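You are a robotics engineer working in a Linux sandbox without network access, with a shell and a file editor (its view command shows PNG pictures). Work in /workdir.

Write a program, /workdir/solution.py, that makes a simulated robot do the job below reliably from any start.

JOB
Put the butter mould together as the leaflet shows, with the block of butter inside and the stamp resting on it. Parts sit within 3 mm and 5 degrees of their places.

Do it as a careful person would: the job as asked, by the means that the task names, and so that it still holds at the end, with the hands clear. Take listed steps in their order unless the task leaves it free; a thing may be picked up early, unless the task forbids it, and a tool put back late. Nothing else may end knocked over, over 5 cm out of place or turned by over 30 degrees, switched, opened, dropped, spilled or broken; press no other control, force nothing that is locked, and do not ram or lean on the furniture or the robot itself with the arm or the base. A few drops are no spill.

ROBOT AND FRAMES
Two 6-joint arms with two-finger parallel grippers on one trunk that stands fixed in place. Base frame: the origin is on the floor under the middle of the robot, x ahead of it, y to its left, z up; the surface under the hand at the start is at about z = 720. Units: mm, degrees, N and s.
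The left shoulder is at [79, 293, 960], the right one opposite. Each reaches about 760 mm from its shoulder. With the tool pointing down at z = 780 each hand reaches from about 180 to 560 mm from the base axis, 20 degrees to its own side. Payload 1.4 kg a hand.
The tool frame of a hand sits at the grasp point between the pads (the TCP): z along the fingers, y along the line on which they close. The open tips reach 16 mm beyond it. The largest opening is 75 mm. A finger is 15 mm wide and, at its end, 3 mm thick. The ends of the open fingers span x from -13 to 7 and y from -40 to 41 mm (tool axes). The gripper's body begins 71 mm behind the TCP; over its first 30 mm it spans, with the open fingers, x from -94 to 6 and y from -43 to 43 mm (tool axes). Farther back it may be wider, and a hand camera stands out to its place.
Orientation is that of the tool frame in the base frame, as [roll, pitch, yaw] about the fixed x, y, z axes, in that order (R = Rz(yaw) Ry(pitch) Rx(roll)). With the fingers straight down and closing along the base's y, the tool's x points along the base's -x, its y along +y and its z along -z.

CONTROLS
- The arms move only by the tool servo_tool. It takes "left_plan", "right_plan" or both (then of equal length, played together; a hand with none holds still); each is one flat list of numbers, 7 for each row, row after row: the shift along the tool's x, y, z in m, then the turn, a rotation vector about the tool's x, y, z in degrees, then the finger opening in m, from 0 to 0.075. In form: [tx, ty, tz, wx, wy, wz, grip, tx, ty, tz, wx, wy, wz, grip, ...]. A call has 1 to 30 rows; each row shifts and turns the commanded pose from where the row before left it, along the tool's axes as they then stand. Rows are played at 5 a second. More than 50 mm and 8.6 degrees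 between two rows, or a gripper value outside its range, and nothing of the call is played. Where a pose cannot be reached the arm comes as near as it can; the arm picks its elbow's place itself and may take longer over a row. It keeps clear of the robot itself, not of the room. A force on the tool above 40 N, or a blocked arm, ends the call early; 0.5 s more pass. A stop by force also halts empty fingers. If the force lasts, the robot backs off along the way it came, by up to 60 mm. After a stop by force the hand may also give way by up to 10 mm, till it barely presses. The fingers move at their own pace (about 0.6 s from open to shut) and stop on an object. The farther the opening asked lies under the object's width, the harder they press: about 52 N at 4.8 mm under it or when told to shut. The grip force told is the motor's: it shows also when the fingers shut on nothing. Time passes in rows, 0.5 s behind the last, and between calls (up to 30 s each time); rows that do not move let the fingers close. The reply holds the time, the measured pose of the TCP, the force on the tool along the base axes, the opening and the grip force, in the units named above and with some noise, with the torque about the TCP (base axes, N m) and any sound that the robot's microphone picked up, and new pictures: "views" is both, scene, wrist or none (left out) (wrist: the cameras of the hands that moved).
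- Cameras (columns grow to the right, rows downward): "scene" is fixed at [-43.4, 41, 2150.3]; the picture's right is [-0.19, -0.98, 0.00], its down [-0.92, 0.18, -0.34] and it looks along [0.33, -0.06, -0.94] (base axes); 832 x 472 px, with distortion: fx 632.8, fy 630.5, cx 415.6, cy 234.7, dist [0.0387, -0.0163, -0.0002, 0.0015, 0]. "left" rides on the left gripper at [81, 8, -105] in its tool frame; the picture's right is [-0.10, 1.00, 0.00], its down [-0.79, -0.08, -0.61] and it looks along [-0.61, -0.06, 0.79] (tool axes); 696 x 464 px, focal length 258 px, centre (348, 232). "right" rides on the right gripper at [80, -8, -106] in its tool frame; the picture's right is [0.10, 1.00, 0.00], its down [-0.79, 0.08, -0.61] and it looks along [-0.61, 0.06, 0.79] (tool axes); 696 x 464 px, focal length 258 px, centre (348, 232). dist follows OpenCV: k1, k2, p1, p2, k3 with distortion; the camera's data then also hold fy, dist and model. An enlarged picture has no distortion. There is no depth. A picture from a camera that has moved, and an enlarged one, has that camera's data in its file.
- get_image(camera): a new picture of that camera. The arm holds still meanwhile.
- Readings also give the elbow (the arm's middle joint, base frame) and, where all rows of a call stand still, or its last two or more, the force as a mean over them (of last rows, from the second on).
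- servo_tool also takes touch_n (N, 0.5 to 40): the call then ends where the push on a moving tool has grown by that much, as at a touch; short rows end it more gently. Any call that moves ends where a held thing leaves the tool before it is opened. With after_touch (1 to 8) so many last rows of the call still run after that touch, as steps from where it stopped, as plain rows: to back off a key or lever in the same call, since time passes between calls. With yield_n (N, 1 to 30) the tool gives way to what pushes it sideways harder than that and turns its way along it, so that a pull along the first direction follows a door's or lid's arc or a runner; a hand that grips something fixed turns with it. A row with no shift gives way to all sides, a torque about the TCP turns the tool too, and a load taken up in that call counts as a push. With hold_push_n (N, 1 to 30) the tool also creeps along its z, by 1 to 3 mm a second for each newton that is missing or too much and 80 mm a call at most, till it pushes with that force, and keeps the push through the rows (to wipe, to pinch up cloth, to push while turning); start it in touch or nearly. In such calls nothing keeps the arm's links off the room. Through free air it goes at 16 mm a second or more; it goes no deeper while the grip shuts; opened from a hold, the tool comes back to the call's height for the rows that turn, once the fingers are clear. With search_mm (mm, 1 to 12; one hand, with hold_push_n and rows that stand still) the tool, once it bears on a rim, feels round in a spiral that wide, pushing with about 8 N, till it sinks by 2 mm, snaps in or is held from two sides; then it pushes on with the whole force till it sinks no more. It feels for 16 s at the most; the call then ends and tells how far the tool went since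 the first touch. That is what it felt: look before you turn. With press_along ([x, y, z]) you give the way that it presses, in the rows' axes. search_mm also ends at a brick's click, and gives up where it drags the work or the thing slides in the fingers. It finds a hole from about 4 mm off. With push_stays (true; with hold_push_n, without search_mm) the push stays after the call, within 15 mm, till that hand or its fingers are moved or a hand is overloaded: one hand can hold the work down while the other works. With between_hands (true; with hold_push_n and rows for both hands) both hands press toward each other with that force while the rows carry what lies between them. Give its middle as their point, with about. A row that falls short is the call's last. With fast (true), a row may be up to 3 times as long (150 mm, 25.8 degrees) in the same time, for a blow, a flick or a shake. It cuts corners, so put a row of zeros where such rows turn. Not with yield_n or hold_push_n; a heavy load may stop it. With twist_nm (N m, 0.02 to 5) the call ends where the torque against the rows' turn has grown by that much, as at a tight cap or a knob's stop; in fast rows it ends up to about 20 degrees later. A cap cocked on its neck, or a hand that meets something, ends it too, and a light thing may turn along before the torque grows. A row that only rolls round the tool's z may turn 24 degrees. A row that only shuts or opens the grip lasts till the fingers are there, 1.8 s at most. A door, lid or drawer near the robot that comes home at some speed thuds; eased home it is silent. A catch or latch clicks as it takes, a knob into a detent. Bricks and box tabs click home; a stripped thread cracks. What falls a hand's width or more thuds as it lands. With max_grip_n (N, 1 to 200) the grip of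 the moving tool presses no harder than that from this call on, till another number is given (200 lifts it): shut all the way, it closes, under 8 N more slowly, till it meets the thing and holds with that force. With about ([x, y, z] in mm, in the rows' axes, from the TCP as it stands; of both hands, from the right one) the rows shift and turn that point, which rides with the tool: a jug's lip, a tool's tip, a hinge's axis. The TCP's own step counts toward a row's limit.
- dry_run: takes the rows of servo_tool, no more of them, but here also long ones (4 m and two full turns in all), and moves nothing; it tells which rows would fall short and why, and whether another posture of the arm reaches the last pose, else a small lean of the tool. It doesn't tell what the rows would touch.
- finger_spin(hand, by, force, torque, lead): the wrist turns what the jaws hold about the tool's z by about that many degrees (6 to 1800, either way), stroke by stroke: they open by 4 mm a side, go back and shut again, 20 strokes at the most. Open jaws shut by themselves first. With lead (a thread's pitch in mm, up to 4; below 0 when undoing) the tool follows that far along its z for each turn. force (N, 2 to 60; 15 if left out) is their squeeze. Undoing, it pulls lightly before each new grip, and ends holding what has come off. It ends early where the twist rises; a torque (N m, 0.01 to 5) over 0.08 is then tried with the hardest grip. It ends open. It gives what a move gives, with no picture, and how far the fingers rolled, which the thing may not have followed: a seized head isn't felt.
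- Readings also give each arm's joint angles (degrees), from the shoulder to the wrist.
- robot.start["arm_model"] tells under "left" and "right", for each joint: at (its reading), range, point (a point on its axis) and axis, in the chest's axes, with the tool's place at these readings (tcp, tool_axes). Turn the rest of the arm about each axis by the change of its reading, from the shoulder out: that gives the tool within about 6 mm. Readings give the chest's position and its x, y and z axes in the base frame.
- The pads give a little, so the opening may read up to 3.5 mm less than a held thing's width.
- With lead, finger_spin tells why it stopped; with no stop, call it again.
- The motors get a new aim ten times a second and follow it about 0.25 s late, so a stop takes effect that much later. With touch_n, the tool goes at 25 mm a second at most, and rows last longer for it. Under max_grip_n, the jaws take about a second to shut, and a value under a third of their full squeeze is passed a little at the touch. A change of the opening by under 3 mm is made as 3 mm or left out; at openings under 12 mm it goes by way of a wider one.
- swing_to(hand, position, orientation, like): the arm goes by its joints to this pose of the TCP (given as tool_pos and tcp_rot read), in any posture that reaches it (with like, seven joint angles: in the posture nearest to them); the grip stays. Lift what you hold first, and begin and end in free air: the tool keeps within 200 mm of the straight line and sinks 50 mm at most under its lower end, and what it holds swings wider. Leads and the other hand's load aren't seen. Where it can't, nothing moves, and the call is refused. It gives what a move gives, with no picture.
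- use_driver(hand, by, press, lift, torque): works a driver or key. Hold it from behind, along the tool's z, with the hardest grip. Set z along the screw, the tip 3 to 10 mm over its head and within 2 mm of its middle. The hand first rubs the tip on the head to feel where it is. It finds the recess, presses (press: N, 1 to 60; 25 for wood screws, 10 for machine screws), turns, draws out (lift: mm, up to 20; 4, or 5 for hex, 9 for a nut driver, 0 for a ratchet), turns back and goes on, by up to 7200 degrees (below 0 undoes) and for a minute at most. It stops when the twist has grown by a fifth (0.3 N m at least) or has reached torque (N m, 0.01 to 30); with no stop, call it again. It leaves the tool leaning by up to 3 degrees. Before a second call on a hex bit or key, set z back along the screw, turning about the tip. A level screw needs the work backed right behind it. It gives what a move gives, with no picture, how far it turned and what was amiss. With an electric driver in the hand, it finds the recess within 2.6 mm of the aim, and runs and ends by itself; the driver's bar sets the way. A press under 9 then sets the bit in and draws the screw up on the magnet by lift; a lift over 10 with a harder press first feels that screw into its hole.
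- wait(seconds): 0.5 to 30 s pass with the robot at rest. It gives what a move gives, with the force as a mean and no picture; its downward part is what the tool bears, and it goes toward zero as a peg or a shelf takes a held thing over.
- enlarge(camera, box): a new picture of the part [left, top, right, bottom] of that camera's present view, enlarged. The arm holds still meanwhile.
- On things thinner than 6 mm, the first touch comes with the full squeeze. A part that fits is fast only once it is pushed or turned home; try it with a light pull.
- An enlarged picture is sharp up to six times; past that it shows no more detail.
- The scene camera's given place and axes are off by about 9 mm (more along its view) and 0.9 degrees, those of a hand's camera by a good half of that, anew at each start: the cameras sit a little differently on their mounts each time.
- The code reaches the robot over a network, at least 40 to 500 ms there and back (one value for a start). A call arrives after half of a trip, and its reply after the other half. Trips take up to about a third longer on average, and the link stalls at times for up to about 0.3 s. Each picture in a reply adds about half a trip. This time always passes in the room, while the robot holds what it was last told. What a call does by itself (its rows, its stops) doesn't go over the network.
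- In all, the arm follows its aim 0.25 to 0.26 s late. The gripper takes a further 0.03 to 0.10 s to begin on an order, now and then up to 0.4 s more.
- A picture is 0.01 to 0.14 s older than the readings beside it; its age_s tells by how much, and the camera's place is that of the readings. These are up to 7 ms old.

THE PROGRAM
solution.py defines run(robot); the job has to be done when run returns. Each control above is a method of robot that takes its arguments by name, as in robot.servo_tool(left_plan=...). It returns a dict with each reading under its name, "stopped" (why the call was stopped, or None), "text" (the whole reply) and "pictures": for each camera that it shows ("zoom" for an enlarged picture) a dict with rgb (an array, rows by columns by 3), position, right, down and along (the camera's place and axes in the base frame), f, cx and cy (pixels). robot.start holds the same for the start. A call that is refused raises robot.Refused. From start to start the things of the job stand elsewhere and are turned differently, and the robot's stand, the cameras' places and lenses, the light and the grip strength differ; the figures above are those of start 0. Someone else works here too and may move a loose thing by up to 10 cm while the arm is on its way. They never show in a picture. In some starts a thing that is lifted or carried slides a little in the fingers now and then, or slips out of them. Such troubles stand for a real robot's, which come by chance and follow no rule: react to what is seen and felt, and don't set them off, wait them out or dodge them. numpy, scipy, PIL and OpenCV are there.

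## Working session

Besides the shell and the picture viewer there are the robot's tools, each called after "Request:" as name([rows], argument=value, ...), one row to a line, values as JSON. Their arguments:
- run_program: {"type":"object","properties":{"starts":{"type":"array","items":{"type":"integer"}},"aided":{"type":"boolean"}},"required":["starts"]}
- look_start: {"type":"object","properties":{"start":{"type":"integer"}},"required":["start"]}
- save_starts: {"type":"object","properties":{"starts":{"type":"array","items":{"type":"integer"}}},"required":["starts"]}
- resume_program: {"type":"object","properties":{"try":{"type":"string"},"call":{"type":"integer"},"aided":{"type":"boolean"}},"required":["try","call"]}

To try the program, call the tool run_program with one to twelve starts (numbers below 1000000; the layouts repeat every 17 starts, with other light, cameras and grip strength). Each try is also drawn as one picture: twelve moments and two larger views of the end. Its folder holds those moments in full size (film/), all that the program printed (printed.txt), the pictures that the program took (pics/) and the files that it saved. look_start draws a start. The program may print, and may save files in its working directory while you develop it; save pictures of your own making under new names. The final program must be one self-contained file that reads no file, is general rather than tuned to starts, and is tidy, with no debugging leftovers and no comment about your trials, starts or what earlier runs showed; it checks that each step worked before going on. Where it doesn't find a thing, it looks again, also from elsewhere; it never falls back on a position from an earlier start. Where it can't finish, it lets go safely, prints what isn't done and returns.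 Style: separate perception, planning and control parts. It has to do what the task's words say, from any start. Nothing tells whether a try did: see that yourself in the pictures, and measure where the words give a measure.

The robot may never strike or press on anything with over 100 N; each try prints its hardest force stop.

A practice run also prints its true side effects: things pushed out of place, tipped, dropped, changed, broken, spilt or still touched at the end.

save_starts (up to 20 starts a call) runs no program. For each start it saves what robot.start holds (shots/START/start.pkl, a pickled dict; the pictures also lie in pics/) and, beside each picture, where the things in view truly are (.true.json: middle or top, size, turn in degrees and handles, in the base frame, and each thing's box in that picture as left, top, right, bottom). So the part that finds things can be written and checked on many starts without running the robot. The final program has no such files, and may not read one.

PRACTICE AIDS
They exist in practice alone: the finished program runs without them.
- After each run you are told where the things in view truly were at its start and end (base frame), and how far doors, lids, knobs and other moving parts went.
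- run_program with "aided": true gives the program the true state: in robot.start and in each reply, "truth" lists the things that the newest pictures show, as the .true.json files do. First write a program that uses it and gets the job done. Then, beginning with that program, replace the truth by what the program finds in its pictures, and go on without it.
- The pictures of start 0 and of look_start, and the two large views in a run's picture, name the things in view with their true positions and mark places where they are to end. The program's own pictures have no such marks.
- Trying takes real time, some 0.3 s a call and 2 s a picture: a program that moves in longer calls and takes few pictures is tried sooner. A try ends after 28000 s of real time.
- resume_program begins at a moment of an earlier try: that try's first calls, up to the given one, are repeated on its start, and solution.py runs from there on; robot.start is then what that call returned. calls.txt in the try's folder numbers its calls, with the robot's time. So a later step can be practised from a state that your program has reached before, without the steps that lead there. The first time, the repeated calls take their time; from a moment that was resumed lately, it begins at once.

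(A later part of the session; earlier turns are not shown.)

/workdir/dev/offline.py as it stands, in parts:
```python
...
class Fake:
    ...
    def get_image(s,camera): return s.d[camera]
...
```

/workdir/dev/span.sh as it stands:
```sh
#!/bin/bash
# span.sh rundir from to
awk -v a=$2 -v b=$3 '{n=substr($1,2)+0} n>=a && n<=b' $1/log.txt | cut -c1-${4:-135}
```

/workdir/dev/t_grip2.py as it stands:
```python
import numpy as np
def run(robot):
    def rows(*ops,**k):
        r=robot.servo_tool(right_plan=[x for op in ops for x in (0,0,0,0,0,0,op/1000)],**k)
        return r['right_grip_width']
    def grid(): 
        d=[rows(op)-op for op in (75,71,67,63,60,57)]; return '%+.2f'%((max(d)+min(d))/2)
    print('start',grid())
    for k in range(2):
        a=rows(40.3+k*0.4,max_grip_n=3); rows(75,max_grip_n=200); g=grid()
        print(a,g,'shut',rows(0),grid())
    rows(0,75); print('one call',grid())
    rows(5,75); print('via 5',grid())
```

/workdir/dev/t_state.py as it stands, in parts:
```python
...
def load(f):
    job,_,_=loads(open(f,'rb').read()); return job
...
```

```bash
cd /workdir && sed -n 272,284p runs/065_start1077/calls.txt | cut -c1-400; sh dev/span.sh runs/065_start1077 265 290 200; cat runs/065_start1077/printed.txt | head -30
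```

```text
272 475.5 s enlarge
273 477.4 s servo_tool
274 477.4 s enlarge
275 479.1 s servo_tool
276 481.2 s servo_tool
277 481.3 s enlarge
278 484.9 s servo_tool
279 486.0 s servo_tool
280 487.8 s servo_tool
281 492.2 s servo_tool
282 497.8 s servo_tool
283 497.8 s get_image
284 498.1 s get_image
[267 467s]  > _check_seated
[268 467s]    look 109 l B=0.72 S=1.00 S=0.96 E=0.97 E=0.93 H=0.99 
[269 467s]    look 110 r B=0.65 S=0.95 S=0.97 E=0.76 E=0.97 H=0.93 
[269 467s]   REL [ 0.6 -0.2  0.  -0.  -0.1 -0.1] base [439.6  54.5] 148.3
[269 467s]  SEATED hoop
[269 467s] === PLAN butter right cost 4.8 [ 0.4  0.  51.7  0.  30.   0. ] SEAT [0. 0.]
[272 476s]    look 111 r Bu=1.00 
[274 477s]    look 112 r Bu=1.00 
[277 481s]    look 113 r Bu=0.99 
[280 488s] MISHAP the fingers did not close on the butter in take
[280 488s]  > rise
[280 488s]  > rise
[285 498s]    look 114 s B=0.91 LR=0.94 S=0.84 S=0.93 SR=0.83 E=1.00 E=0.98 H=0.95 Lf=1.00 Bu=0.89 St=0.84 Sl=0.98 
[285 498s]    look 115 l B=0.75 LR=0.94 S=0.97 S=0.93 SR=0.85 E=0.95 E=0.89 H=0.94 Lf=0.73 Bu=0.90 St=0.96 Sl=0.81 
[285 498s]    look 116 r B=0.80 LR=0.95 S=0.97 S=0.99 SR=0.95 E=0.98 E=0.97 H=0.97 Lf=0.95 Bu=0.85 St=0.89 Sl=0.69 
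[285 498s]  pail [array([ 806., -520.])]
[285 498s]  survey 119 lost []
[285 498s] === PLAN butter right cost 6.2 [ 0.4  0.  51.7  0.  30.   0. ] SEAT [0. 0.]
[288 507s]    look 120 r Bu=0.61 
[289 507s]    look 121 r Bu=0.61 
[289 507s] MISHAP the butter lies otherwise than thought in take
[289 507s]  > rise
[289 507s]  > rise
[290 511s] === PLAN butter right cost 6.2 [-0.8  0.  51.7  0.  20.   0. ] SEAT [0. 0.]
Planning anew: the fingers did not close on the butter
Planning anew: the butter lies otherwise than thought
Planning anew: the butter is not where it was
Planning anew: the fingers did not close on the butter
Planning anew: the butter is not where it was
The mould is put together.
```

```bash
cd /workdir && for f in dev/t_grip.py dev/t_grip2.py dev/t_grip3.py; do echo "## $f"; tail -n +7 $f; done; ls -d runs/* | sed 's/_start.*//' | uniq -c | tail -32
```

```text
## dev/t_grip.py
    def rows(op,f=None,n=1):
        arm.opening=op; arm._play([arm.aim]*n,**({'max_grip_n':f} if f else {}))
        return '%.1f/%.1f'%(arm.width,arm.reply[side+'_grasp_force'])
    g=Skills._grip
    def grip(s,side,opening,force=200.):
        if opening>0: return rows(opening,200)
        home=w.hands[side].pose; o=[]
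        def seq(ops):
            arm.read(arm.robot.servo_tool(**{side+'_plan':[x for op in ops for x in (0,0,0,0,0,0,op/1e3)]})); arm.opening=ops[-1]
            return '%.1f/%.1f'%(arm.width,arm.reply[side+'_grasp_force'])
        for k in range(16):
            top=seq((75,68,73,75))[:4]
            if k%2: S._glide(side,[home@shift(y=(4,-4)[k//2%2])@turn('x',(0,6,-6)[k%3])@turn('z',(0,5,0,-5,0)[k%5])],6)
            o.append(top+'>'+seq((48.45,)*3))
        print(*o)
        seq((75,68,73,75)); S._glide(side,[home],6); print(seq((49.45,)*3))
        S._glide(side,[shift(z=30)@w.hands[side].pose],6); print('lifted',rows(arm.opening))
        S._glide(side,[shift(x=60,z=60)@w.hands[side].pose,w.hands[side].pose],30); print('moved',rows(arm.opening))
        raise Stop()
    Skills._grip=grip
    try: S.take(c)
    except (Stop,Mishap) as e: print(e)
## dev/t_grip2.py
        d=[rows(op)-op for op in (75,71,67,63,60,57)]; return '%+.2f'%((max(d)+min(d))/2)
    print('start',grid())
    for k in range(2):
        a=rows(40.3+k*0.4,max_grip_n=3); rows(75,max_grip_n=200); g=grid()
        print(a,g,'shut',rows(0),grid())
    rows(0,75); print('one call',grid())
    rows(5,75); print('via 5',grid())
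## dev/t_grip3.py
        takes=P._takes(b)
        side=min(takes,key=lambda s:takes[s].cost.min()); h=takes[side]; i=h.cost.argmin()
        c=Carry(0,b,side,h.taken[i],h.held[i],h.width[i]); arm=S.arms[side]
        try: S._reach_for(c,75); break
        except Mishap as e: job._step_back(); job._locate()
    out=[]
    def rows(op,f=200,n=3,note=True):
        t=arm.reply['time_s']; w0=arm.width; arm.opening=op; arm._play([arm.aim]*n,max_grip_n=f)
        if note: out.append('%.1f>%.2f@%g:%.1f/%.1f%s(%.1f)'%(w0,op,f,arm.width,arm.squeeze,'!' if arm.reply['stopped'] else '',arm.reply['time_s']-t))
    def rel(aim,d=0.3): return arm.width-round(arm.width-aim)+d
    F=[]; home=w.hands[side].pose; rng=np.random.default_rng(1)
    for k in range(TRIALS):
        if k%3==2:
            try: S._glide(side,[home@shift(y=rng.uniform(-3,3))@turn('z',rng.uniform(-4,4))@turn('x',rng.uniform(-3,3))],6)
            except Mishap: pass
        if k==1: MODES[mode](rows,rel,arm); robot.wait(seconds=30); robot.wait(seconds=30); rows(arm.opening,int(mode[1:])); rows(75,200,1,False)
        MODES[mode](rows,rel,arm); F.append(arm.squeeze); bad=arm.squeeze<0.5*2.3*(49.6-arm.width)-0.4; rows(75,200,1,False); out.append('\n')
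        if bad: break
    open('trials.txt','w').write(' '.join(out))
    print('mode',mode,'trials',k+1,'BROKEN' if bad else 'ok','F',np.percentile(F,[0,10,50,90,100]),'stops',sum('!' in o for o in out)); S.rise(side)
      2 runs/034
      1 runs/035
      1 runs/036
      6 runs/037
      4 runs/038
     12 runs/039
      1 runs/040
      1 runs/041
      1 runs/042
      1 runs/043
     12 runs/044
      9 runs/045
     12 runs/046
     12 runs/047
     12 runs/048
     12 runs/049
      1 runs/050
      1 runs/051
     12 runs/052
     12 runs/053
      1 runs/054
      1 runs/055
      1 runs/056
      1 runs/057
     12 runs/058
      1 runs/059
      4 runs/060
      1 runs/061
      8 runs/062
     12 runs/063
      1 runs/064
     12 runs/065
```

```bash
cd /workdir && for r in 059 060 061 062 064; do for d in runs/${r}_*; do echo "$d: $(head -c 200 $d/printed.txt | tr '\n' '|')"; done; done 2>/dev/null | cut -c1-220 | head -70
```

```text
runs/059_start1048:  688.5 74.8 0.1 [0.5, 0.6, 1.1] [358.5, -277.8, 768.0] None []| 692.3 43.4 18.1 [0.3, 0.1, 1.0] [357.2, -277.5, 766.5] None []| 694.0 41.2 9.1 [0.2, -0.3, 1.8] [357.3, -277.6, 766.5] None []| 695.2 41
runs/060_start0: 
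runs/060_start10: 
runs/060_start1048: 
runs/060_start6: 
runs/061_start1048: 
runs/062_start0: trials 13 BROKEN F [0.  2.7 5.2 6.7 6.8] stops 4|
runs/062_start1014: trials 22 BROKEN F [0.1 2.7 4.2 5.2 8.2] stops 7|
runs/062_start1041: trials 120 ok F [2.4 2.8 3.8 5.3 6.9] stops 28|
runs/062_start1042: trials 120 ok F [2.2 2.9 3.9 4.7 5.3] stops 21|
runs/062_start1043: trials 120 ok F [2.5 3.1 4.1 5.3 8.2] stops 27|
runs/062_start1048: trials 120 ok F [2.6 2.9 3.8 5.  7.2] stops 26|
runs/062_start13: trials 120 ok F [2.3 2.8 3.5 4.3 5.6] stops 8|
runs/064_start1045: time_s: 320.5|left_tool_pos: [595.8, 88.7, 741.7]|left_tcp_rot: [170.3, 48.6, 78.7]|left_contact_force: [-1.2, 1.5, 3.3]|left_mean force: [-2.02, 0.82, 2.31]|left_ft_torque: [0.03, 0.21, -0.05]|left_g
```

```bash
cd /workdir && cat runs/059_start1048/printed.txt | head -20; for r in 045 046 047; do for d in runs/${r}_*; do echo "$d: $(tail -n1 $d/printed.txt | cut -c1-150)"; done; done; for d in runs/060_* runs/061_*; do echo $d; head -c 1500 $d/trials.txt 2>/dev/null; done
```

```text
 688.5 74.8 0.1 [0.5, 0.6, 1.1] [358.5, -277.8, 768.0] None []
 692.3 43.4 18.1 [0.3, 0.1, 1.0] [357.2, -277.5, 766.5] None []
 694.0 41.2 9.1 [0.2, -0.3, 1.8] [357.3, -277.6, 766.5] None []
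 695.2 41.2 8.4 [-0.4, -0.8, 2.4] [357.3, -277.6, 766.5] None []
 696.6 75.0 0.1 [-0.2, -0.6, 1.0] [357.4, -277.6, 766.5] None []
['stopped', 'text', 'every row is in reach', 'pictures']
['stopped', 'text', 'taken', 'pictures']
runs/045_start1: 75@200>74.9/0.1 48.45@200>48.8/3.5 75@200>74.5/0.0
runs/045_start2: 75@200>74.5/0.0 48.45@200>48.8/0.4 75@200>74.5/0.0
runs/045_start3: 75@200>75.0/0.0 48.45@200>48.0/0.0 75@200>75.0/0.0
runs/045_start4: 75@200>74.9/0.1 48.45@200>48.8/3.1! 75@200>74.5/0.0
runs/045_start5: 75@200>75.0/0.1 48.45@200>48.4/2.2 75@200>75.0/0.1
runs/045_start6: 75@200>74.5/0.1 48.45@200>47.6/4.9 75@200>74.8/0.0
runs/045_start7: 75@200>74.9/0.1 48.45@200>48.6/3.3! 75@200>74.5/0.0
runs/045_start8: 75@200>75.0/0.0 48.45@200>48.4/2.5 75@200>75.0/0.0
runs/045_start9: 75@200>74.9/0.0 48.45@200>48.6/3.3! 75@200>74.5/0.0
runs/046_start0: mode A trials 38 BROKEN F [0.1 2.6 5.  5.7 7. ] stops 5
runs/046_start1: mode B trials 50 ok F [1.9 2.4 2.9 3.4 4.1] stops 1
runs/046_start10: mode E trials 27 BROKEN F [3.9 4.6 8.4 8.8 9.2] stops 0
runs/046_start11: mode F trials 50 ok F [2.3 2.6 2.8 3.3 4. ] stops 0
runs/046_start2: mode C trials 50 ok F [4.1 5.7 6.2 6.8 8. ] stops 41
runs/046_start3: mode D trials 50 ok F [ 5.8  6.2  6.4  9.6 10.3] stops 0
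runs/046_start4: mode E trials 50 ok F [6.8 7.2 8.  8.3 8.9] stops 0
runs/046_start5: mode F trials 50 ok F [2.5 2.9 3.9 5.  5.4] stops 0
runs/046_start6: mode A trials 50 ok F [2.2 2.4 3.  3.3 3.6] stops 1
runs/046_start7: mode B trials 50 ok F [2.3 2.3 3.1 3.6 4. ] stops 1
runs/046_start8: mode C trials 50 ok F [5.8 6.1 6.6 7.  7.3] stops 47
runs/046_start9: mode D trials 50 ok F [5.8 6.2 6.5 7.2 9.3] stops 0
runs/047_start0: mode D10 trials 100 ok F [ 5.4  6.4  8.   9.3 15. ] stops 0
runs/047_start1: mode D8 trials 100 ok F [ 4.8  6.3  8.2 10.1 14.9] stops 0
runs/047_start10: mode D10 trials 100 ok F [ 6.2  7.1  8.4  9.5 10.4] stops 0
runs/047_start12: mode D10 trials 100 ok F [ 5.7  6.6  8.2  9.1 10.4] stops 0
runs/047_start13: mode D10 trials 100 ok F [ 5.6  6.4  9.4 13.8 15.9] stops 0
runs/047_start14: mode D10 trials 100 ok F [ 6.7  7.8  8.8 10.  10.8] stops 0
runs/047_start15: mode D10 trials 100 ok F [ 5.6  7.   8.4  9.6 10.8] stops 0
runs/047_start16: mode D8 trials 100 ok F [ 4.5  5.6  8.   9.4 14.5] stops 0
runs/047_start2: mode D8 trials 100 ok F [ 4.5  5.8  7.5  9.  14.7] stops 0
runs/047_start4: mode D12 trials 100 ok F [ 6.4  7.7 10.7 11.9 18.3] stops 0
runs/047_start5: mode D12 trials 100 ok F [ 7.   7.5  9.6 12.1 17.1] stops 0
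runs/047_start6: mode D12 trials 100 ok F [ 7.1  7.7 11.4 12.4 15. ] stops 0
runs/060_start0
runs/060_start10
runs/060_start1048
runs/060_start6
runs/061_start1048
```

```bash
cd /workdir && head -8 dev/t_grip3.py | cut -c1-900; for d in runs/060_start0 runs/060_start1048 runs/061_start1048; do ls $d | head; done; cat runs/062_start0/trials.txt; cat runs/062_start1014/trials.txt | tail -8; tail -n 5 runs/046_start10/trials.txt; tail -n 5 runs/046_start0/trials.txt
```

```text
class Stop(BaseException): pass
def run(robot):
    job=Job(Spy(robot)); job._step_back(); job._locate(); w,P,S=job.world,job.planner,job.skills
    key=round(float(robot.start['pictures']['scene']['position'][0]),1); mode=KEYS[key]
    b=w.all(BUTTER)[0]
    for _ in range(3):
        takes=P._takes(b)
        side=min(takes,key=lambda s:takes[s].cost.min()); h=takes[side]; i=h.cost.argmin()
calls.txt
film
film.png
pics
printed.txt
solution.py
t.txt
calls.txt
film
film.png
pics
printed.txt
solution.py
t.txt
calls.txt
film
film.png
pics
printed.txt
solution.py
t.txt
74.9 48.3 48.6/2.7
74.5 47.9 47.5/5.6! 47.5/5.0
74.9 48.3 47.5/6.5!
74.5 47.9 47.2/6.7!
74.9 48.3 48.6/3.1
74.5 47.9 47.5/5.2!
74.9 48.3 47.5/5.8
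74.9 48.3 48.6/2.8
74.5 47.9 47.5/5.3
74.9 48.3 47.5/6.8 47.5/6.7
74.9 48.3 48.6/3.0
74.5 47.9 48.2/2.9
74.9 48.3 48.2/0.0
75.0 48.4 48.6/3.0
74.7 48.1 48.3/4.7
75.0 48.4 48.6/3.9
74.7 48.1 48.5/4.5 48.3/4.9
75.0 48.4 48.5/2.7!
75.0 48.4 48.8/5.0
74.9 48.3 48.8/5.6
74.9 48.3 48.5/0.1!
 74.9>0.00@6:46.9/8.8(3.6) 
 74.9>0.00@6:46.9/8.9(3.6) 
 74.9>0.00@6:47.8/4.9(3.8) 
 74.9>0.00@6:47.8/4.7(3.7) 
 74.9>0.00@6:43.8/3.9(4.0) 
 74.9>48.45@200:47.5/4.5(1.7) 
 74.9>48.45@200:47.5/4.3(1.7) 
 74.9>48.45@200:47.5/5.7(1.8) 
 74.9>48.45@200:48.6/3.0(1.5) 
 74.5>48.45@200:48.2/0.1(1.7) 
```

```bash
cd /workdir && for d in runs/060_start0 runs/060_start6 runs/061_start1048; do echo "## $d"; head -c 2500 $d/t.txt; done; tail -n 22 runs/060_start0/solution.py | cut -c1-260; echo; tail -n 14 runs/061_start1048/solution.py | cut -c1-260; grep -n "^MODES" -A10 runs/046_start0/solution.py | cut -c1-250
```

```text
## runs/060_start0
75 200 1 74.9>46.5:+0.7 74.9>46.7:+0.5 74.9>46.9:+0.3 74.9>47.1:+0.1 74.9>47.3:-0.1 74.9>47.5:-0.3 74.9>47.7:+0.2 74.9>47.9:-0.0 74.9>48.1:-0.2 74.9>48.3:-0.4 74.9>48.5:+0.5 74.9>48.7:+0.3 74.9>48.9:+0.1
54 200 1 54.0>46.5:+0.7 54.0>46.7:+0.5 54.0>46.9:+0.3 54.0>47.1:+0.1 54.0>47.3:-0.1 54.0>47.5:-0.3 54.0>47.7:+0.2 54.0>47.9:-0.0 54.0>48.1:-0.2 54.0>48.3:-0.4 54.0>48.5:+0.5 54.0>48.7:+0.3 54.0>48.9:+0.1
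54 200 3 54.0>46.5:+0.7 54.0>46.7:+0.5 54.0>46.9:+0.3 54.0>47.1:+0.1 54.0>47.3:-0.1 54.0>47.5:-0.3 54.0>47.7:+0.2 54.0>47.9:-0.0 54.0>48.1:-0.2 54.0>48.3:-0.4 54.0>48.5:+0.5 54.0>48.7:+0.3 54.0>48.9:+0.1
54 25 1 54.0>46.5:-0.4 54.4>46.7:+0.1 54.0>46.9:-0.1 54.0>47.1:-1.0 54.0>47.3:+0.2 54.4>47.5:-1.1 54.4>47.7:+1.6 54.4>47.9:+1.4 54.4>48.1:+1.2 54.4>48.3:+1.0 54.4>48.5:+0.8 54.4>48.7:+0.6 54.4>48.9:+0.4
## runs/060_start6
75 200 1 75.0>46.5:+0.4 75.0>46.7:+0.2 75.0>46.9:-0.0 75.0>47.1:-0.2 75.0>47.3:-0.4 75.0>47.5:-0.6 75.0>47.7:+0.4 75.0>47.9:+0.2 75.0>48.1:-0.0 75.0>48.3:-0.2 75.0>48.5:+0.5 75.0>48.7:+0.3 75.0>48.9:+0.1
54 200 1 54.1>46.5:+0.4 54.1>46.7:+0.2 54.1>46.9:-0.0 54.1>47.1:-0.2 54.1>47.3:-0.4 54.1>47.5:-0.6 54.1>47.7:+0.4 54.1>47.9:+0.2 54.1>48.1:-0.0 54.1>48.3:-0.2 54.1>48.5:+0.5 54.1>48.7:+0.3 54.1>48.9:+0.1
54 200 3 54.1>46.5:+0.4 54.1>46.7:+0.2 54.1>46.9:-0.0 54.1>47.1:-0.2 54.1>47.3:-0.4 54.1>47.5:-0.6 54.1>47.7:+0.4 54.1>47.9:+0.2 54.1>48.1:-0.0 54.1>48.3:-0.2 54.1>48.5:+0.5 54.1>48.7:+0.3 54.1>48.9:+0.1
54 25 1 54.1>46.5:+0.2 53.6>46.7:+0.2 53.8>46.9:-0.0 53.8>47.1:-0.2 54.1>47.3:-0.2 54.1>47.5:-0.1 54.3>47.7:-0.3 54.3>47.9:-0.5 54.3>48.1:-0.7 54.3>48.3:-0.9 54.3>48.5:+1.9 54.3>48.7:+1.7 54.3>48.9:-0.6
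## runs/061_start1048
48.2 52.9/0.2(1.3) 48.4/3.0!(1.0) 48.2/3.3(1.2) 48.2/2.9(1.2)
48.2 53.5/0.1(1.0) 47.3/7.2!(1.0) 47.3/6.8(1.2) 47.3/6.9(1.3)
48.2 53.2/0.1(0.8) 48.7/2.8(1.0) 48.7/3.3(1.2) 48.7/2.9(1.2)
48.2 52.6/0.1(1.1) 47.3/6.6(1.2) 47.3/6.4(1.2) 47.3/6.8(1.2)
48.2 53.2/0.0(1.0) 48.7/2.4(1.0) 48.7/2.3(1.3) 48.7/2.0(1.2)
48.2 52.6/0.0(0.8) 47.6/6.2(1.2) 47.3/5.7(1.2) 47.3/6.4(1.2)
48.2 53.5/0.1(1.2) 47.3/7.1(0.8) 47.3/6.6(1.2) 47.3/7.5(1.2)
48.2 53.2/0.1(1.0) 48.7/2.9(0.9) 48.7/2.3(1.2) 48.7/2.2(1.2)
48.2 52.6/0.1(0.8) 47.3/7.1(0.8) 47.3/6.7(1.2) 47.3/6.2(1.2)
48.2 53.2/0.0(1.0) 48.7/2.1(0.8) 48.7/2.2(1.2) 48.7/2.1(1.2)
48.2 52.6/0.0(0.8) 47.3/6.4(1.2) 47.3/6.3(1.2) 47.3/6.5(1.2)
48.2 52.6/0.1(1.0) 47.3/5.9(1.2) 47.3/6.2(1.2) 47.3/5.7(1.2)
48.0 53.5/0.0(1.0) 47.3/7.0(1.3) 47.3/6.6(1.2) 47.3/6.7(1.2)
48.0 52.6/0.1(0.8) 48.2/3.7(1.0) 48.2/3.2(1.2) 48.2/3.4!(0.6)
48.0 52.9/0.0(1.1) 48.2/2.9(1.0) 48.2/3.0(1.2) 48.2/2.7(1.2)
48.0 53.2/0.1(1.0) 47.3/6.4!(1.1) 47.3/6.3(1.3) 47.3/6.6(1.2)
48.0 53.2/0.1(0.8) 47.3/7.0!(1.0) 47.3/7.6(1.2) 47.3/7.4(1.2)
48.0 53.2/0.0(1.0) 47.0/8.3!(1.0) 47.0/7.3(1.2) 47.0/7.9(1.2)
48.0 52.9/0.0(1.0) 48.4/2.3(1.0) 48.4/2.9(1.2) 48.4/2.9(1.2)
48.0 53.5/0.1(1.0) 47.3/5.5(1.3) 47.3/6.4(1.2) 47.3/6.2(1.2)
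48.0 53.2/0.0(1.0) 47.6/5.8!(1.1) 47.6/5.9(1.2) 47.6/6.4(1.2)
48.0 52.9/0.0(1.0) 48.2/2.8(1.0) 48.2/2.9(1.2) 48.2/3.5(1.2)
48.0 52.9/0.1(1.0) 48.4/2.4(0.8) 48.4/3.0(1.2) 48.4/3.2(1.2)
48.0 53.5/0.1(1.0) 47.3/6.1(1.2) 47.3/6.5(1.2) 47.3/6.8(1.2)
47.8 53.2/0.0(1.0) 47.3/7.1!(1.1) 47.3/6.9(1.3) 47.3/6.7(1.2)
47.8 53.2/0.0(0.8) 47.6/5.9!(1.0) 47.6/5.8(1.2) 47.6/6.2(1.3)
47.8 52.6/0.0(0.8) 48.2/3.7(0.8) 48.2/3.5(1.2) 48.2/3.4(1.2)
47.8 53.2/0.0(1.0) 47.3/6.4!(1.1) 47.3/6.3(1.2) 47.3/6.7(1.2)
47.8 53.2/0.1(0.8) 47.3/6.9(1.2) 47.3/6.6(1.2) 47.0/7.2(1.2)
47.8 53.2/0.1(1.0) 47.6/5.2!(1.0) 47.6/5.8(1.2) 47.6/5.8(1.2)
47.8 53.5/0.1(1.0) 48.2/3.8(1.0) 48.2/3.7(1.2) 48.2/3.7(1.3)
47.8 53.2/0.1(1.2) 47.3/7.8!(1.1) 47.3/6.6(1.2) 47.3/6.9(1.2)
47.8 53.2/0.1(1.0) 47.3/7.2!(1.2) 47.3/7.0(1.2) 47.3/6.7(1.2)
47.8 53.2/0.2(0.8) 47.6/6.1!(1.0) 47.6/5.5(1.2) 47.6/6.6(1.2)
47.8 53.5/0.1(1.0) 48.2/3.9(1.0) 48.2/3.4(1.3) 48.2/3.1(1.2)
47.8 53.2/0.1(0.8) 47.6/5.6!(1.4) 47.6/6.1(1.2) 47.6/5.3(1.2)
48.45 53.5/0.0(1.0) 48.7/1.6(1.0) 48.7/1.7(1.3) 48.7/1.9(1.2)
48.45 52.9/0.0(0.8) 47.6/5.5(1.0) 47.6/5.3(1.2) 47.6/4.5(1.2)
48.45 52.6/0.0(1.0) 42.0/18.4(0.8) 48.4/0.0(1.2) 48.4/0.0(1.2)
48.45 53.5/0.0(1.1) 48.4/0.0(1.0) 48.4/0.1(1.2) 48.4/0.0(1.2)
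48.45 53.5/0.1(1.0) 48.4/0.0(1.0) 48.4/0import numpy as np
def run(robot):
    out=open('t.txt','w')
    def rows(op,f=200,n=1):
        r=robot.servo_tool(right_plan=[0,0,0,0,0,0,op/1000]*n,max_grip_n=f)
        return r['right_grip_width']
    for a,f,n in ((75,200,1),(54,200,1),(54,200,3),(54,25,1)):
        o=[]
        for op in np.arange(46.5,49.01,0.2):
            w=rows(a); x=rows(op,f,n); y=rows(op,f,1)
            o.append('%.1f>%.1f:%+.1f%s'%(w,op,x-op,'' if abs(x-y)<0.05 else '(%+.1f)'%(y-op)))
        print(a,f,n,*o,file=out)

import numpy as np
def run(robot):
    out=open('t.txt','w',buffering=1); S={'t':robot.start['time_s']}; rng=np.random.default_rng(0)
    def rows(op,f=200,n=1,dz=0):
        r=robot.servo_tool(right_plan=[0,0,dz,0,0,0,op/1000]*n,max_grip_n=f); dt=r['time_s']-S['t']; S['t']=r['time_s']; S['w']=r['right_grip_width']
        return '%.1f/%.1f%s(%.1f)'%(r['right_grip_width'],r['right_grasp_force'],'!' if r['stopped'] else '',dt)
    for ask in (48.2,48.0,47.8,48.45):
        for k in range(12):
            rows(70); rows(rng.uniform(60,64),25); a=rows(53)
            print(ask,a,rows(ask),rows(ask,n=3),rows(ask,n=3),file=out)
2716:MODES=dict(A=lambda r,rel,a:r(48.45),B=lambda r,rel,a:r(rel(47.6),200,1),C=lambda r,rel,a:r(47.3,10,6),D=lambda r,rel,a:r(0,10,6),E=lambda r,rel,a:r(0,6,6),
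2717-  F=lambda r,rel,a:[r(rel(x,0.2),200,1) for x in (57,54,51,47.6)])
```

```bash
cd /workdir && cat > solution.py <<'E'
import numpy as np, pickle
def run(robot):
    D=[]; S={'t':robot.start['time_s'],'s':1}
    def rows(op,f=200,n=1,move=True):
        S['s']*=-1; row=[0.0003*S['s']*move,0,0,0,0,0,op/1000]*n
        r=robot.servo_tool(right_plan=row,left_plan=row,max_grip_n=f); dt=r['time_s']-S['t']; S['t']=r['time_s']
        return r['left_grip_width'],r['right_grip_width'],r['left_grasp_force'],r['right_grasp_force'],dt
    rows(53,200,3,False)
    for name,a,b,f in (('P5',53,48,200),('C3',51,48,8),('P27',75,48,200),('D',75,0,8)):
        for k in range(150):
            D.append((name,rows(a,200,1 if name!='D' else 2),rows(b,f,1 if name!='D' else 4)))
        pickle.dump(D,open('d.pkl','wb'))
    raise SystemExit
E
```

```text
(no output)
```

Request:
run_program(starts=[1048,1077], aided=true)

```text
start 1048: the program ran to its end; ended at 2086 s after 1201 calls; force stops 0; side effects: none; picture: runs/066_start1048/film.png
truly, at the start (base frame, mm): butter mould base middle [530.0, -120.0, 731.0], turned -121.0 degrees; grooved side board middle [691.0, 196.0, 763.0], turned -68.0 degrees; dark end board middle [497.0, 141.0, 758.0], turned -91.0 degrees; grooved side board middle [617.0, 165.0, 763.0], turned -68.0 degrees; dark end board middle [498.0, 201.0, 758.0], turned -91.0 degrees; mould hoop middle [605.0, -445.0, 728.0], turned -83.0 degrees; block of cold butter middle [358.0, -274.0, 743.0], turned 87.0 degrees; butter stamp middle [475.0, -516.0, 749.0], turned -91.0 degrees; butter slab middle [444.0, -338.0, 725.0], turned -92.0 degrees; short board rack middle [498.0, 171.0, 732.0], turned -1.0 degrees
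truly, at the end (base frame, mm): butter mould base middle [530.0, -120.0, 731.0], turned -121.0 degrees; grooved side board middle [691.0, 196.0, 763.0], turned -68.0 degrees; dark end board middle [497.0, 141.0, 758.0], turned -91.0 degrees; grooved side board middle [617.0, 165.0, 763.0], turned -68.0 degrees; dark end board middle [498.0, 201.0, 758.0], turned -91.0 degrees; mould hoop middle [605.0, -445.0, 728.0], turned -83.0 degrees; block of cold butter middle [358.0, -274.0, 743.0], turned 87.0 degrees; butter stamp middle [475.0, -516.0, 749.0], turned -91.0 degrees; butter slab middle [444.0, -338.0, 725.0], turned -92.0 degrees; short board rack middle [498.0, 171.0, 732.0], turned -1.0 degrees

start 1077: the program ran to its end; ended at 2026 s after 1201 calls; force stops 0; side effects: none; picture: runs/066_start1077/film.png
truly, at the start (base frame, mm): butter mould base middle [443.0, 58.0, 731.0], turned 149.0 degrees; grooved side board middle [688.0, 313.0, 763.0], turned -77.0 degrees; dark end board middle [322.0, 254.0, 758.0], turned -93.0 degrees; grooved side board middle [610.0, 295.0, 763.0], turned -77.0 degrees; dark end board middle [325.0, 314.0, 758.0], turned -93.0 degrees; mould hoop middle [344.0, -379.0, 728.0], turned -69.0 degrees; block of cold butter middle [590.0, -128.0, 743.0], turned 140.0 degrees; butter stamp middle [550.0, -258.0, 749.0], turned 62.0 degrees; short board rack middle [323.0, 284.0, 732.0], turned -3.0 degrees; butter slab middle [349.0, -198.0, 725.0], turned -93.0 degrees; long board rack middle [649.0, 304.0, 732.0], turned -77.0 degrees
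truly, at the end (base frame, mm): butter mould base middle [443.0, 58.0, 731.0], turned 149.0 degrees; grooved side board middle [688.0, 313.0, 763.0], turned -77.0 degrees; dark end board middle [322.0, 254.0, 758.0], turned -93.0 degrees; grooved side board middle [610.0, 295.0, 763.0], turned -77.0 degrees; dark end board middle [325.0, 314.0, 758.0], turned -93.0 degrees; mould hoop middle [344.0, -379.0, 728.0], turned -69.0 degrees; block of cold butter middle [590.0, -128.0, 743.0], turned 140.0 degrees; butter stamp middle [550.0, -258.0, 749.0], turned 62.0 degrees; short board rack middle [323.0, 284.0, 732.0], turned -3.0 degrees; long board rack middle [649.0, 304.0, 732.0], turned -77.0 degrees; butter slab middle [349.0, -198.0, 725.0], turned -93.0 degrees; whey pail middle [812.0, -514.0, 790.0], turned -93.0 degrees
```

```bash
cd /workdir && python3 - <<'E'
import pickle,numpy as np,collections
for s in (1048,1077):
    D=pickle.load(open(f'runs/066_start{s}/d.pkl','rb'))
    for n in ('P5','C3','P27','D'):
        A=np.array([d[1] for d in D if d[0]==n]); B=np.array([d[2] for d in D if d[0]==n])
        c=lambda x:sorted(collections.Counter(np.round(x).astype(int).ravel().tolist()).items())
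        print(s,n,'open',c(A[:,:2]),'\n   close',c(B[:,:2]),'\n   dt',c(B[:,4]*10))
E
```

```text
1048 P5 open [(53, 300)] 
   close [(48, 300)] 
   dt [(8, 26), (10, 98), (11, 20), (12, 6)]
1048 C3 open [(51, 300)] 
   close [(47, 67), (48, 233)] 
   dt [(8, 37), (13, 86), (14, 27)]
1048 P27 open [(75, 300)] 
   close [(48, 300)] 
   dt [(10, 132), (11, 12), (12, 1), (13, 1), (14, 4)]
1048 D open [(74, 66), (75, 234)] 
   close [(0, 271), (1, 29)] 
   dt [(58, 36), (59, 7), (60, 89), (61, 11), (62, 7)]
1077 P5 open [(53, 300)] 
   close [(48, 300)] 
   dt [(7, 4), (8, 28), (9, 57), (10, 57), (11, 1), (12, 3)]
1077 C3 open [(51, 300)] 
   close [(47, 107), (48, 193)] 
   dt [(7, 5), (8, 31), (12, 39), (13, 75)]
1077 P27 open [(75, 300)] 
   close [(48, 300)] 
   dt [(9, 50), (10, 88), (11, 2), (12, 5), (13, 2), (14, 3)]
1077 D open [(74, 62), (75, 238)] 
   close [(0, 300)] 
   dt [(57, 8), (58, 31), (59, 37), (60, 61), (61, 6), (62, 7)]
```

```bash
cd /workdir && cat > solution.py <<'E'
import numpy as np, pickle
def run(robot):
    S={'t':robot.start['time_s']}
    def rows(op,f=200,n=1):
        r=robot.servo_tool(right_plan=[0,0,0,0,0,0,op/1000]*n,max_grip_n=f); dt=r['time_s']-S['t']; S['t']=r['time_s']
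        print(op,f,n,'%.1f/%.1f %s (%.1f)'%(r['right_grip_width'],r['right_grasp_force'],r['stopped'],dt)); return r
    r=rows(0,8,3); print(r['text']); rows(0,8,3); robot.get_image(camera='right'); rows(75); robot.get_image(camera='right')
    raise RuntimeError
E
grep -h "STOP" runs/062_start1041/log.txt | cut -d' ' -f3- | sort | uniq -c | sort -rn | head
```

```text
     21 STOP servo_tool stopped in row 3 (right hand): the held thing left the tool; the commanded pose is now the measured one []
      7 STOP servo_tool stopped in row 2 (right hand): the held thing left the tool; the commanded pose is now the measured one []
```

Request:
resume_program(try="065_start1077", call=277, aided=true)

```text
start 1077: the program crashed; ended at 488 s after 5 calls; force stops 0; side effects: bm butter broken; picture: runs/067_start1077/film.png
truly, at the start (base frame, mm): butter mould base middle [443.0, 58.0, 731.0], turned 149.0 degrees; grooved side board middle [688.0, 313.0, 763.0], turned -77.0 degrees; dark end board middle [322.0, 254.0, 758.0], turned -93.0 degrees; grooved side board middle [610.0, 295.0, 763.0], turned -77.0 degrees; dark end board middle [325.0, 314.0, 758.0], turned -93.0 degrees; mould hoop middle [344.0, -379.0, 728.0], turned -69.0 degrees; block of cold butter middle [590.0, -128.0, 743.0], turned 140.0 degrees; butter stamp middle [550.0, -258.0, 749.0], turned 62.0 degrees; short board rack middle [323.0, 284.0, 732.0], turned -3.0 degrees; butter slab middle [349.0, -198.0, 725.0], turned -93.0 degrees; long board rack middle [649.0, 304.0, 732.0], turned -77.0 degrees
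truly, at the end (base frame, mm): butter mould base middle [441.0, 59.0, 731.0], turned 149.0 degrees; grooved side board middle [457.0, 88.0, 767.0], turned -31.0 degrees; dark end board middle [484.0, 33.0, 772.0], turned -31.0 degrees; grooved side board middle [423.0, 31.0, 767.0], turned 149.0 degrees; dark end board middle [396.0, 87.0, 772.0], turned -31.0 degrees; mould hoop middle [440.0, 60.0, 794.0], turned -31.0 degrees; block of cold butter middle [593.0, -125.0, 743.0], turned 140.0 degrees; butter stamp middle [550.0, -258.0, 749.0], turned 62.0 degrees; butter mould leaflet middle [780.0, -77.0, 853.0], turned -91.0 degrees; butter slab middle [349.0, -198.0, 725.0], turned -93.0 degrees; short board rack middle [323.0, 284.0, 732.0], turned -3.0 degrees; long board rack middle [545.0, 294.0, 732.0], turned -73.0 degrees; whey pail middle [812.0, -514.0, 790.0], turned -93.0 degrees
0 8 3 44.3/16.8 None (3.5)
time_s: 484.8
left_tool_pos: [302.1, 401.9, 997.7]
left_tcp_rot: [-156.7, 13.0, -175.6]
left_contact_force: [2.2, 0.8, 1.0]
left_mean force: [1.74, 0.93, 0.8]
left_ft_torque: [0.02, -0.03, -0.01]
left_grip_width: 20.2
left_grasp_force: 0.0
left_joint angles: [-34.4, 5.9, 0.0, 96.1, 79.2, 63.5, -33.0]
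left_elbow: [98.8, 327.0, 1223.1]
right_tool_pos: [594.3, -124.0, 772.4]
right_tcp_rot: [-178.3, -28.7, -39.6]
right_contact_force: [-3.8, -2.1, 0.1]
right_mean force: [-2.66, -1.3, 0.9]
right_ft_torque: [-0.06, -0.04, -0.02]
right_grip_width: 44.3
right_grasp_force: 16.8
right_joint angles: [29.4, 64.7, 0.0, 63.3, 39.2, 115.9, -114.4]
right_elbow: [285.0, -173.0, 1073.1]
right joints allow a turn about the tool's z of: [70.0, 0.0]
chest position: [-0.0, -0.0, 960.1]
chest axes: [[1.0, 0.0, 0.0], [0.0, 1.0, 0.0], [0.0, 0.0, 1.0]]
0 8 3 43.9/8.8 None (1.1)
75 200 1 74.9/0.0 None (1.5)
Traceback (most recent call last):
  File "solution.py", line 8, in run
    raise RuntimeError
RuntimeError
```

```bash
cd /workdir && cat > /tmp/head.py <<'E'
import numpy as np, pickle
def run(robot):
    S={'t':robot.start['time_s']}; out=open('t.txt','w',buffering=1); rng=np.random.default_rng(0)
    def rows(op,f=200,n=1):
        r=robot.servo_tool(right_plan=[x for o in (op if isinstance(op,(list,tuple)) else [op]*n) for x in (0,0,0,0,0,0,o/1000)],max_grip_n=f); return note(r)
    def note(r):
        dt=r['time_s']-S['t']; S['t']=r['time_s']; S['w'],S['f']=r['right_grip_width'],r['right_grasp_force']
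        return '%.1f/%.1f%s(%.1f)'%(S['w'],S['f'],'!' if r['stopped'] else '',dt)
    def wait(s=0.5): return note(robot.wait(seconds=s))
    def say(*a): print(*a,file=out)
E
cat /tmp/head.py > solution.py; cat >> solution.py <<'E'
    for k in range(3):
        for w0 in (50,51,52,53,54,55,56,60,61,62):
            rows(66); say(rows(w0),'|',rows(0,8,1),wait(),rows(0,8,1),rows(0,8,3))
    raise RuntimeError
E
```

```text
(no output)
```

Request:
resume_program(try="065_start1077", call=277, aided=true)

```text
start 1077: the program crashed; ended at 671 s after 180 calls; force stops 0; side effects: bm butter broken; bm butter is still touched; picture: runs/068_start1077/film.png
truly, at the start (base frame, mm): butter mould base middle [443.0, 58.0, 731.0], turned 149.0 degrees; grooved side board middle [688.0, 313.0, 763.0], turned -77.0 degrees; dark end board middle [322.0, 254.0, 758.0], turned -93.0 degrees; grooved side board middle [610.0, 295.0, 763.0], turned -77.0 degrees; dark end board middle [325.0, 314.0, 758.0], turned -93.0 degrees; mould hoop middle [344.0, -379.0, 728.0], turned -69.0 degrees; block of cold butter middle [590.0, -128.0, 743.0], turned 140.0 degrees; butter stamp middle [550.0, -258.0, 749.0], turned 62.0 degrees; short board rack middle [323.0, 284.0, 732.0], turned -3.0 degrees; butter slab middle [349.0, -198.0, 725.0], turned -93.0 degrees; long board rack middle [649.0, 304.0, 732.0], turned -77.0 degrees
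truly, at the end (base frame, mm): butter mould base middle [441.0, 59.0, 731.0], turned 149.0 degrees; grooved side board middle [457.0, 88.0, 767.0], turned -31.0 degrees; dark end board middle [484.0, 33.0, 772.0], turned -31.0 degrees; grooved side board middle [423.0, 31.0, 767.0], turned 149.0 degrees; dark end board middle [396.0, 87.0, 772.0], turned -31.0 degrees; mould hoop middle [440.0, 60.0, 794.0], turned -31.0 degrees; block of cold butter middle [593.0, -125.0, 743.0], turned 140.0 degrees; butter stamp middle [550.0, -258.0, 749.0], turned 62.0 degrees; butter mould leaflet middle [780.0, -77.0, 853.0], turned -91.0 degrees; butter slab middle [349.0, -198.0, 725.0], turned -93.0 degrees; short board rack middle [323.0, 284.0, 732.0], turned -3.0 degrees; long board rack middle [545.0, 294.0, 732.0], turned -73.0 degrees; whey pail middle [812.0, -514.0, 790.0], turned -93.0 degrees
Traceback (most recent call last):
  File "solution.py", line 14, in run
    raise RuntimeError
RuntimeError
```

```bash
cd /workdir && cat $(ls -d runs/* | tail -1)/t.txt
```

```text
49.7/0.2(1.0) | 46.4/12.1(1.4) 46.4/12.1(1.1) 46.4/11.7(0.8) 46.4/12.5(1.1)
51.1/0.1(0.9) | 46.4/10.0(1.2) 46.4/9.7(1.1) 46.4/10.3(0.7) 46.4/9.5(1.2)
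51.5/0.1(0.9) | 47.2/6.5(1.2) 47.2/6.7(1.0) 47.2/6.6(0.8) 47.2/6.4(1.2)
53.3/0.0(1.0) | 47.5/5.2(1.2) 47.5/5.0(1.0) 47.5/5.1(0.8) 47.5/5.6(1.2)
53.6/0.0(0.8) | 46.8/8.6(1.4) 46.8/9.8(1.0) 46.8/9.5(0.8) 46.8/8.7(1.1)
54.7/0.1(1.0) | 47.2/6.5(1.1) 47.2/7.0(1.1) 47.2/6.3(0.8) 47.2/6.0(1.1)
56.2/0.0(0.9) | 46.8/9.3(1.2) 46.8/9.5(1.1) 46.8/9.3(0.7) 46.8/9.5(1.2)
59.8/0.1(1.0) | 46.8/9.2(1.4) 46.8/9.1(1.0) 46.8/9.4(0.8) 46.8/8.4(1.2)
60.8/0.1(1.0) | 46.8/8.8(1.5) 46.8/8.5(1.1) 46.8/8.6(0.8) 46.8/8.9(1.1)
61.9/0.0(0.8) | 45.0/0.6(2.1) 43.9/10.2(1.1) 43.9/9.5(0.7) 43.9/9.6(1.2)
49.7/0.2(0.9) | 44.6/5.1(1.0) 44.6/4.9(1.0) 44.6/4.7(0.8) 44.6/5.1(1.2)
50.8/0.0(0.8) | 44.6/5.1(1.4) 44.6/5.5(1.0) 44.6/5.5(0.8) 44.6/5.1(1.2)
51.8/0.2(1.0) | 44.3/6.1(1.2) 44.3/6.0(1.0) 44.3/6.0(0.8) 44.3/6.3(1.2)
53.3/0.0(1.0) | 43.9/9.8(1.3) 43.6/9.8(1.1) 43.6/9.6(0.8) 43.6/10.6(1.1)
53.6/0.1(1.0) | 44.6/4.7(1.3) 44.6/5.1(1.1) 44.6/4.8(0.7) 44.6/4.2(1.2)
54.7/0.2(0.9) | 44.3/6.6(1.4) 44.3/6.6(1.1) 44.3/6.7(0.7) 44.3/6.3(1.2)
56.5/0.0(1.0) | 43.9/9.6(1.4) 43.6/9.6(1.0) 43.6/10.2(0.8) 43.6/10.2(1.2)
59.8/0.1(0.8) | 44.6/5.3(1.8) 44.6/5.0(1.0) 44.6/5.3(0.8) 44.6/4.7(1.2)
60.8/0.0(0.8) | 44.3/7.3(1.7) 44.3/6.1(1.1) 44.3/6.5(0.8) 44.3/6.7(1.1)
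62.3/0.1(1.0) | 43.9/9.6(2.1) 43.9/10.0(1.1) 43.9/9.8(0.7) 43.9/10.0(1.2)
49.7/0.0(0.9) | 44.6/5.6(1.0) 44.6/5.1(1.1) 44.6/5.7(0.7) 44.6/5.6(1.2)
50.8/0.2(0.9) | 43.9/8.9(1.0) 43.9/8.8(1.0) 43.9/8.7(0.8) 43.9/8.6(1.2)
51.8/0.0(1.0) | 44.6/5.7(1.2) 44.6/5.6(1.0) 44.6/5.2(0.8) 44.6/5.8(1.1)
52.6/0.1(1.0) | 44.6/5.7(1.1) 44.6/5.5(1.1) 44.6/6.0(0.8) 44.6/5.2(1.1)
53.6/0.1(1.0) | 43.9/9.2(1.1) 43.9/8.9(1.1) 43.9/9.0(0.7) 43.9/9.8(1.2)
54.7/0.1(0.9) | 43.9/8.8(1.6) 43.9/8.2(1.0) 43.9/8.5(0.8) 43.9/8.6(1.2)
55.8/0.1(0.7) | 44.6/6.4(1.6) 44.6/5.7(1.0) 44.6/6.0(0.8) 44.6/5.7(1.2)
59.4/0.0(0.8) | 43.9/9.5(1.6) 43.9/9.8(1.0) 43.9/9.4(0.8) 43.9/9.5(1.2)
60.8/0.1(1.0) | 44.3/6.2(1.9) 44.3/6.7(1.1) 44.3/6.5(0.8) 44.3/6.4(1.1)
62.3/0.1(1.0) | 43.6/9.6(2.1) 43.6/10.2(1.1) 43.6/10.1(0.7) 43.6/9.6(1.2)
```

```bash
cd /workdir && cat /tmp/head.py > solution.py; cat >> solution.py <<'E'
    for ask,n in ((46,40),(45.5,40),(45,40),(44,40)):
        for k in range(n):
            say(ask,rows(rng.uniform(53,62)),'|',rows(ask,8,3))
            if S['f']<1.9*(49.7-S['w'])-0.5: raise RuntimeError('broken')
    raise RuntimeError
E
```

```text
(no output)
```

Request:
resume_program(try="065_start1077", call=277, aided=true)

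```text
start 1077: the program crashed; ended at 490 s after 6 calls; force stops 0; side effects: bm butter broken; picture: runs/069_start1077/film.png
truly, at the start (base frame, mm): butter mould base middle [443.0, 58.0, 731.0], turned 149.0 degrees; grooved side board middle [688.0, 313.0, 763.0], turned -77.0 degrees; dark end board middle [322.0, 254.0, 758.0], turned -93.0 degrees; grooved side board middle [610.0, 295.0, 763.0], turned -77.0 degrees; dark end board middle [325.0, 314.0, 758.0], turned -93.0 degrees; mould hoop middle [344.0, -379.0, 728.0], turned -69.0 degrees; block of cold butter middle [590.0, -128.0, 743.0], turned 140.0 degrees; butter stamp middle [550.0, -258.0, 749.0], turned 62.0 degrees; short board rack middle [323.0, 284.0, 732.0], turned -3.0 degrees; butter slab middle [349.0, -198.0, 725.0], turned -93.0 degrees; long board rack middle [649.0, 304.0, 732.0], turned -77.0 degrees
truly, at the end (base frame, mm): butter mould base middle [441.0, 59.0, 731.0], turned 149.0 degrees; grooved side board middle [457.0, 88.0, 767.0], turned -31.0 degrees; dark end board middle [484.0, 33.0, 772.0], turned -31.0 degrees; grooved side board middle [423.0, 31.0, 767.0], turned 149.0 degrees; dark end board middle [396.0, 87.0, 772.0], turned -31.0 degrees; mould hoop middle [440.0, 60.0, 794.0], turned -31.0 degrees; block of cold butter middle [593.0, -124.0, 743.0], turned 140.0 degrees; butter stamp middle [550.0, -258.0, 749.0], turned 62.0 degrees; butter mould leaflet middle [780.0, -77.0, 853.0], turned -91.0 degrees; butter slab middle [349.0, -198.0, 725.0], turned -93.0 degrees; short board rack middle [323.0, 284.0, 732.0], turned -3.0 degrees; long board rack middle [545.0, 294.0, 732.0], turned -73.0 degrees; whey pail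 middle [812.0, -514.0, 790.0], turned -93.0 degrees
Traceback (most recent call last):
  File "solution.py", line 14, in run
    if S['f']<1.9*(49.7-S['w'])-0.5: raise RuntimeError('broken')
                                     ^^^^^^^^^^^^^^^^^^^^^^^^^^^^
RuntimeError: broken
```

```bash
cd /workdir && cat > dev/gripsum.py <<'E'
import sys,re,collections
for f in sys.argv[1:]:
    D=collections.defaultdict(list)
    for l in open(f):
        m=re.search(r'\| .*?([\d.]+)/([\d.]+)(!?)\(([\d.]+)\)$',l.strip()); D[l.split()[0]].append((float(m[1]),float(m[2]),'!' in l))
    for k,v in D.items():
        W=collections.defaultdict(list)
        for w,F,s in v: W[w].append(F)
        print(f[5:-6],k,len(v),'stops',sum(s for _,_,s in v),*['%.1f:%dx%.1f'%(w,len(W[w]),sum(W[w])/len(W[w])) for w in sorted(W)])
E
python3 dev/gripsum.py $(ls -d runs/* | tail -1)/t.txt
```

```text
069_start1077 46 3 stops 1 45.7:1x0.1 47.2:1x7.5 47.5:1x6.0
```

```bash
cd /workdir && cat runs/069_start1077/t.txt; cat runs/069_start1077/calls.txt | tail -8
```

```text
46 58.7/0.1(1.0) | 47.5/6.0(2.0)
46 55.4/0.1(0.9) | 47.2/7.5(1.8)
46 53.3/0.1(0.9) | 45.7/0.1!(2.2)
276 481.2 s servo_tool
277 481.3 s enlarge
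278 482.3 s servo_tool
279 484.3 s servo_tool
280 485.2 s servo_tool
281 487.0 s servo_tool
282 487.9 s servo_tool
283 490.1 s servo_tool
```

```bash
cd /workdir && cat /tmp/head.py > solution.py; cat >> solution.py <<'E'
    for f in (8,3):
      for w0 in np.arange(75,57,-1.0):
        rows(53); say(f,rows(w0),'|',rows(0,f,1),wait(),wait(),wait(),rows(0,f,1))
    raise RuntimeError
E
```

```text
(no output)
```

Request:
resume_program(try="065_start1077", call=277, aided=true)

```text
start 1077: the program crashed; ended at 766 s after 252 calls; force stops 0; side effects: bm butter broken; bm butter is still touched; picture: runs/070_start1077/film.png
truly, at the start (base frame, mm): butter mould base middle [443.0, 58.0, 731.0], turned 149.0 degrees; grooved side board middle [688.0, 313.0, 763.0], turned -77.0 degrees; dark end board middle [322.0, 254.0, 758.0], turned -93.0 degrees; grooved side board middle [610.0, 295.0, 763.0], turned -77.0 degrees; dark end board middle [325.0, 314.0, 758.0], turned -93.0 degrees; mould hoop middle [344.0, -379.0, 728.0], turned -69.0 degrees; block of cold butter middle [590.0, -128.0, 743.0], turned 140.0 degrees; butter stamp middle [550.0, -258.0, 749.0], turned 62.0 degrees; short board rack middle [323.0, 284.0, 732.0], turned -3.0 degrees; butter slab middle [349.0, -198.0, 725.0], turned -93.0 degrees; long board rack middle [649.0, 304.0, 732.0], turned -77.0 degrees
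truly, at the end (base frame, mm): butter mould base middle [441.0, 59.0, 731.0], turned 149.0 degrees; grooved side board middle [457.0, 88.0, 767.0], turned -31.0 degrees; dark end board middle [484.0, 33.0, 772.0], turned -31.0 degrees; grooved side board middle [423.0, 31.0, 767.0], turned 149.0 degrees; dark end board middle [396.0, 87.0, 772.0], turned -31.0 degrees; mould hoop middle [440.0, 60.0, 794.0], turned -31.0 degrees; block of cold butter middle [592.0, -126.0, 743.0], turned 140.0 degrees; butter stamp middle [550.0, -258.0, 749.0], turned 62.0 degrees; butter mould leaflet middle [780.0, -77.0, 853.0], turned -91.0 degrees; butter slab middle [349.0, -198.0, 725.0], turned -93.0 degrees; short board rack middle [323.0, 284.0, 732.0], turned -3.0 degrees; long board rack middle [545.0, 294.0, 732.0], turned -73.0 degrees; whey pail middle [812.0, -514.0, 790.0], turned -93.0 degrees
Traceback (most recent call last):
  File "solution.py", line 14, in run
    raise RuntimeError
RuntimeError
```

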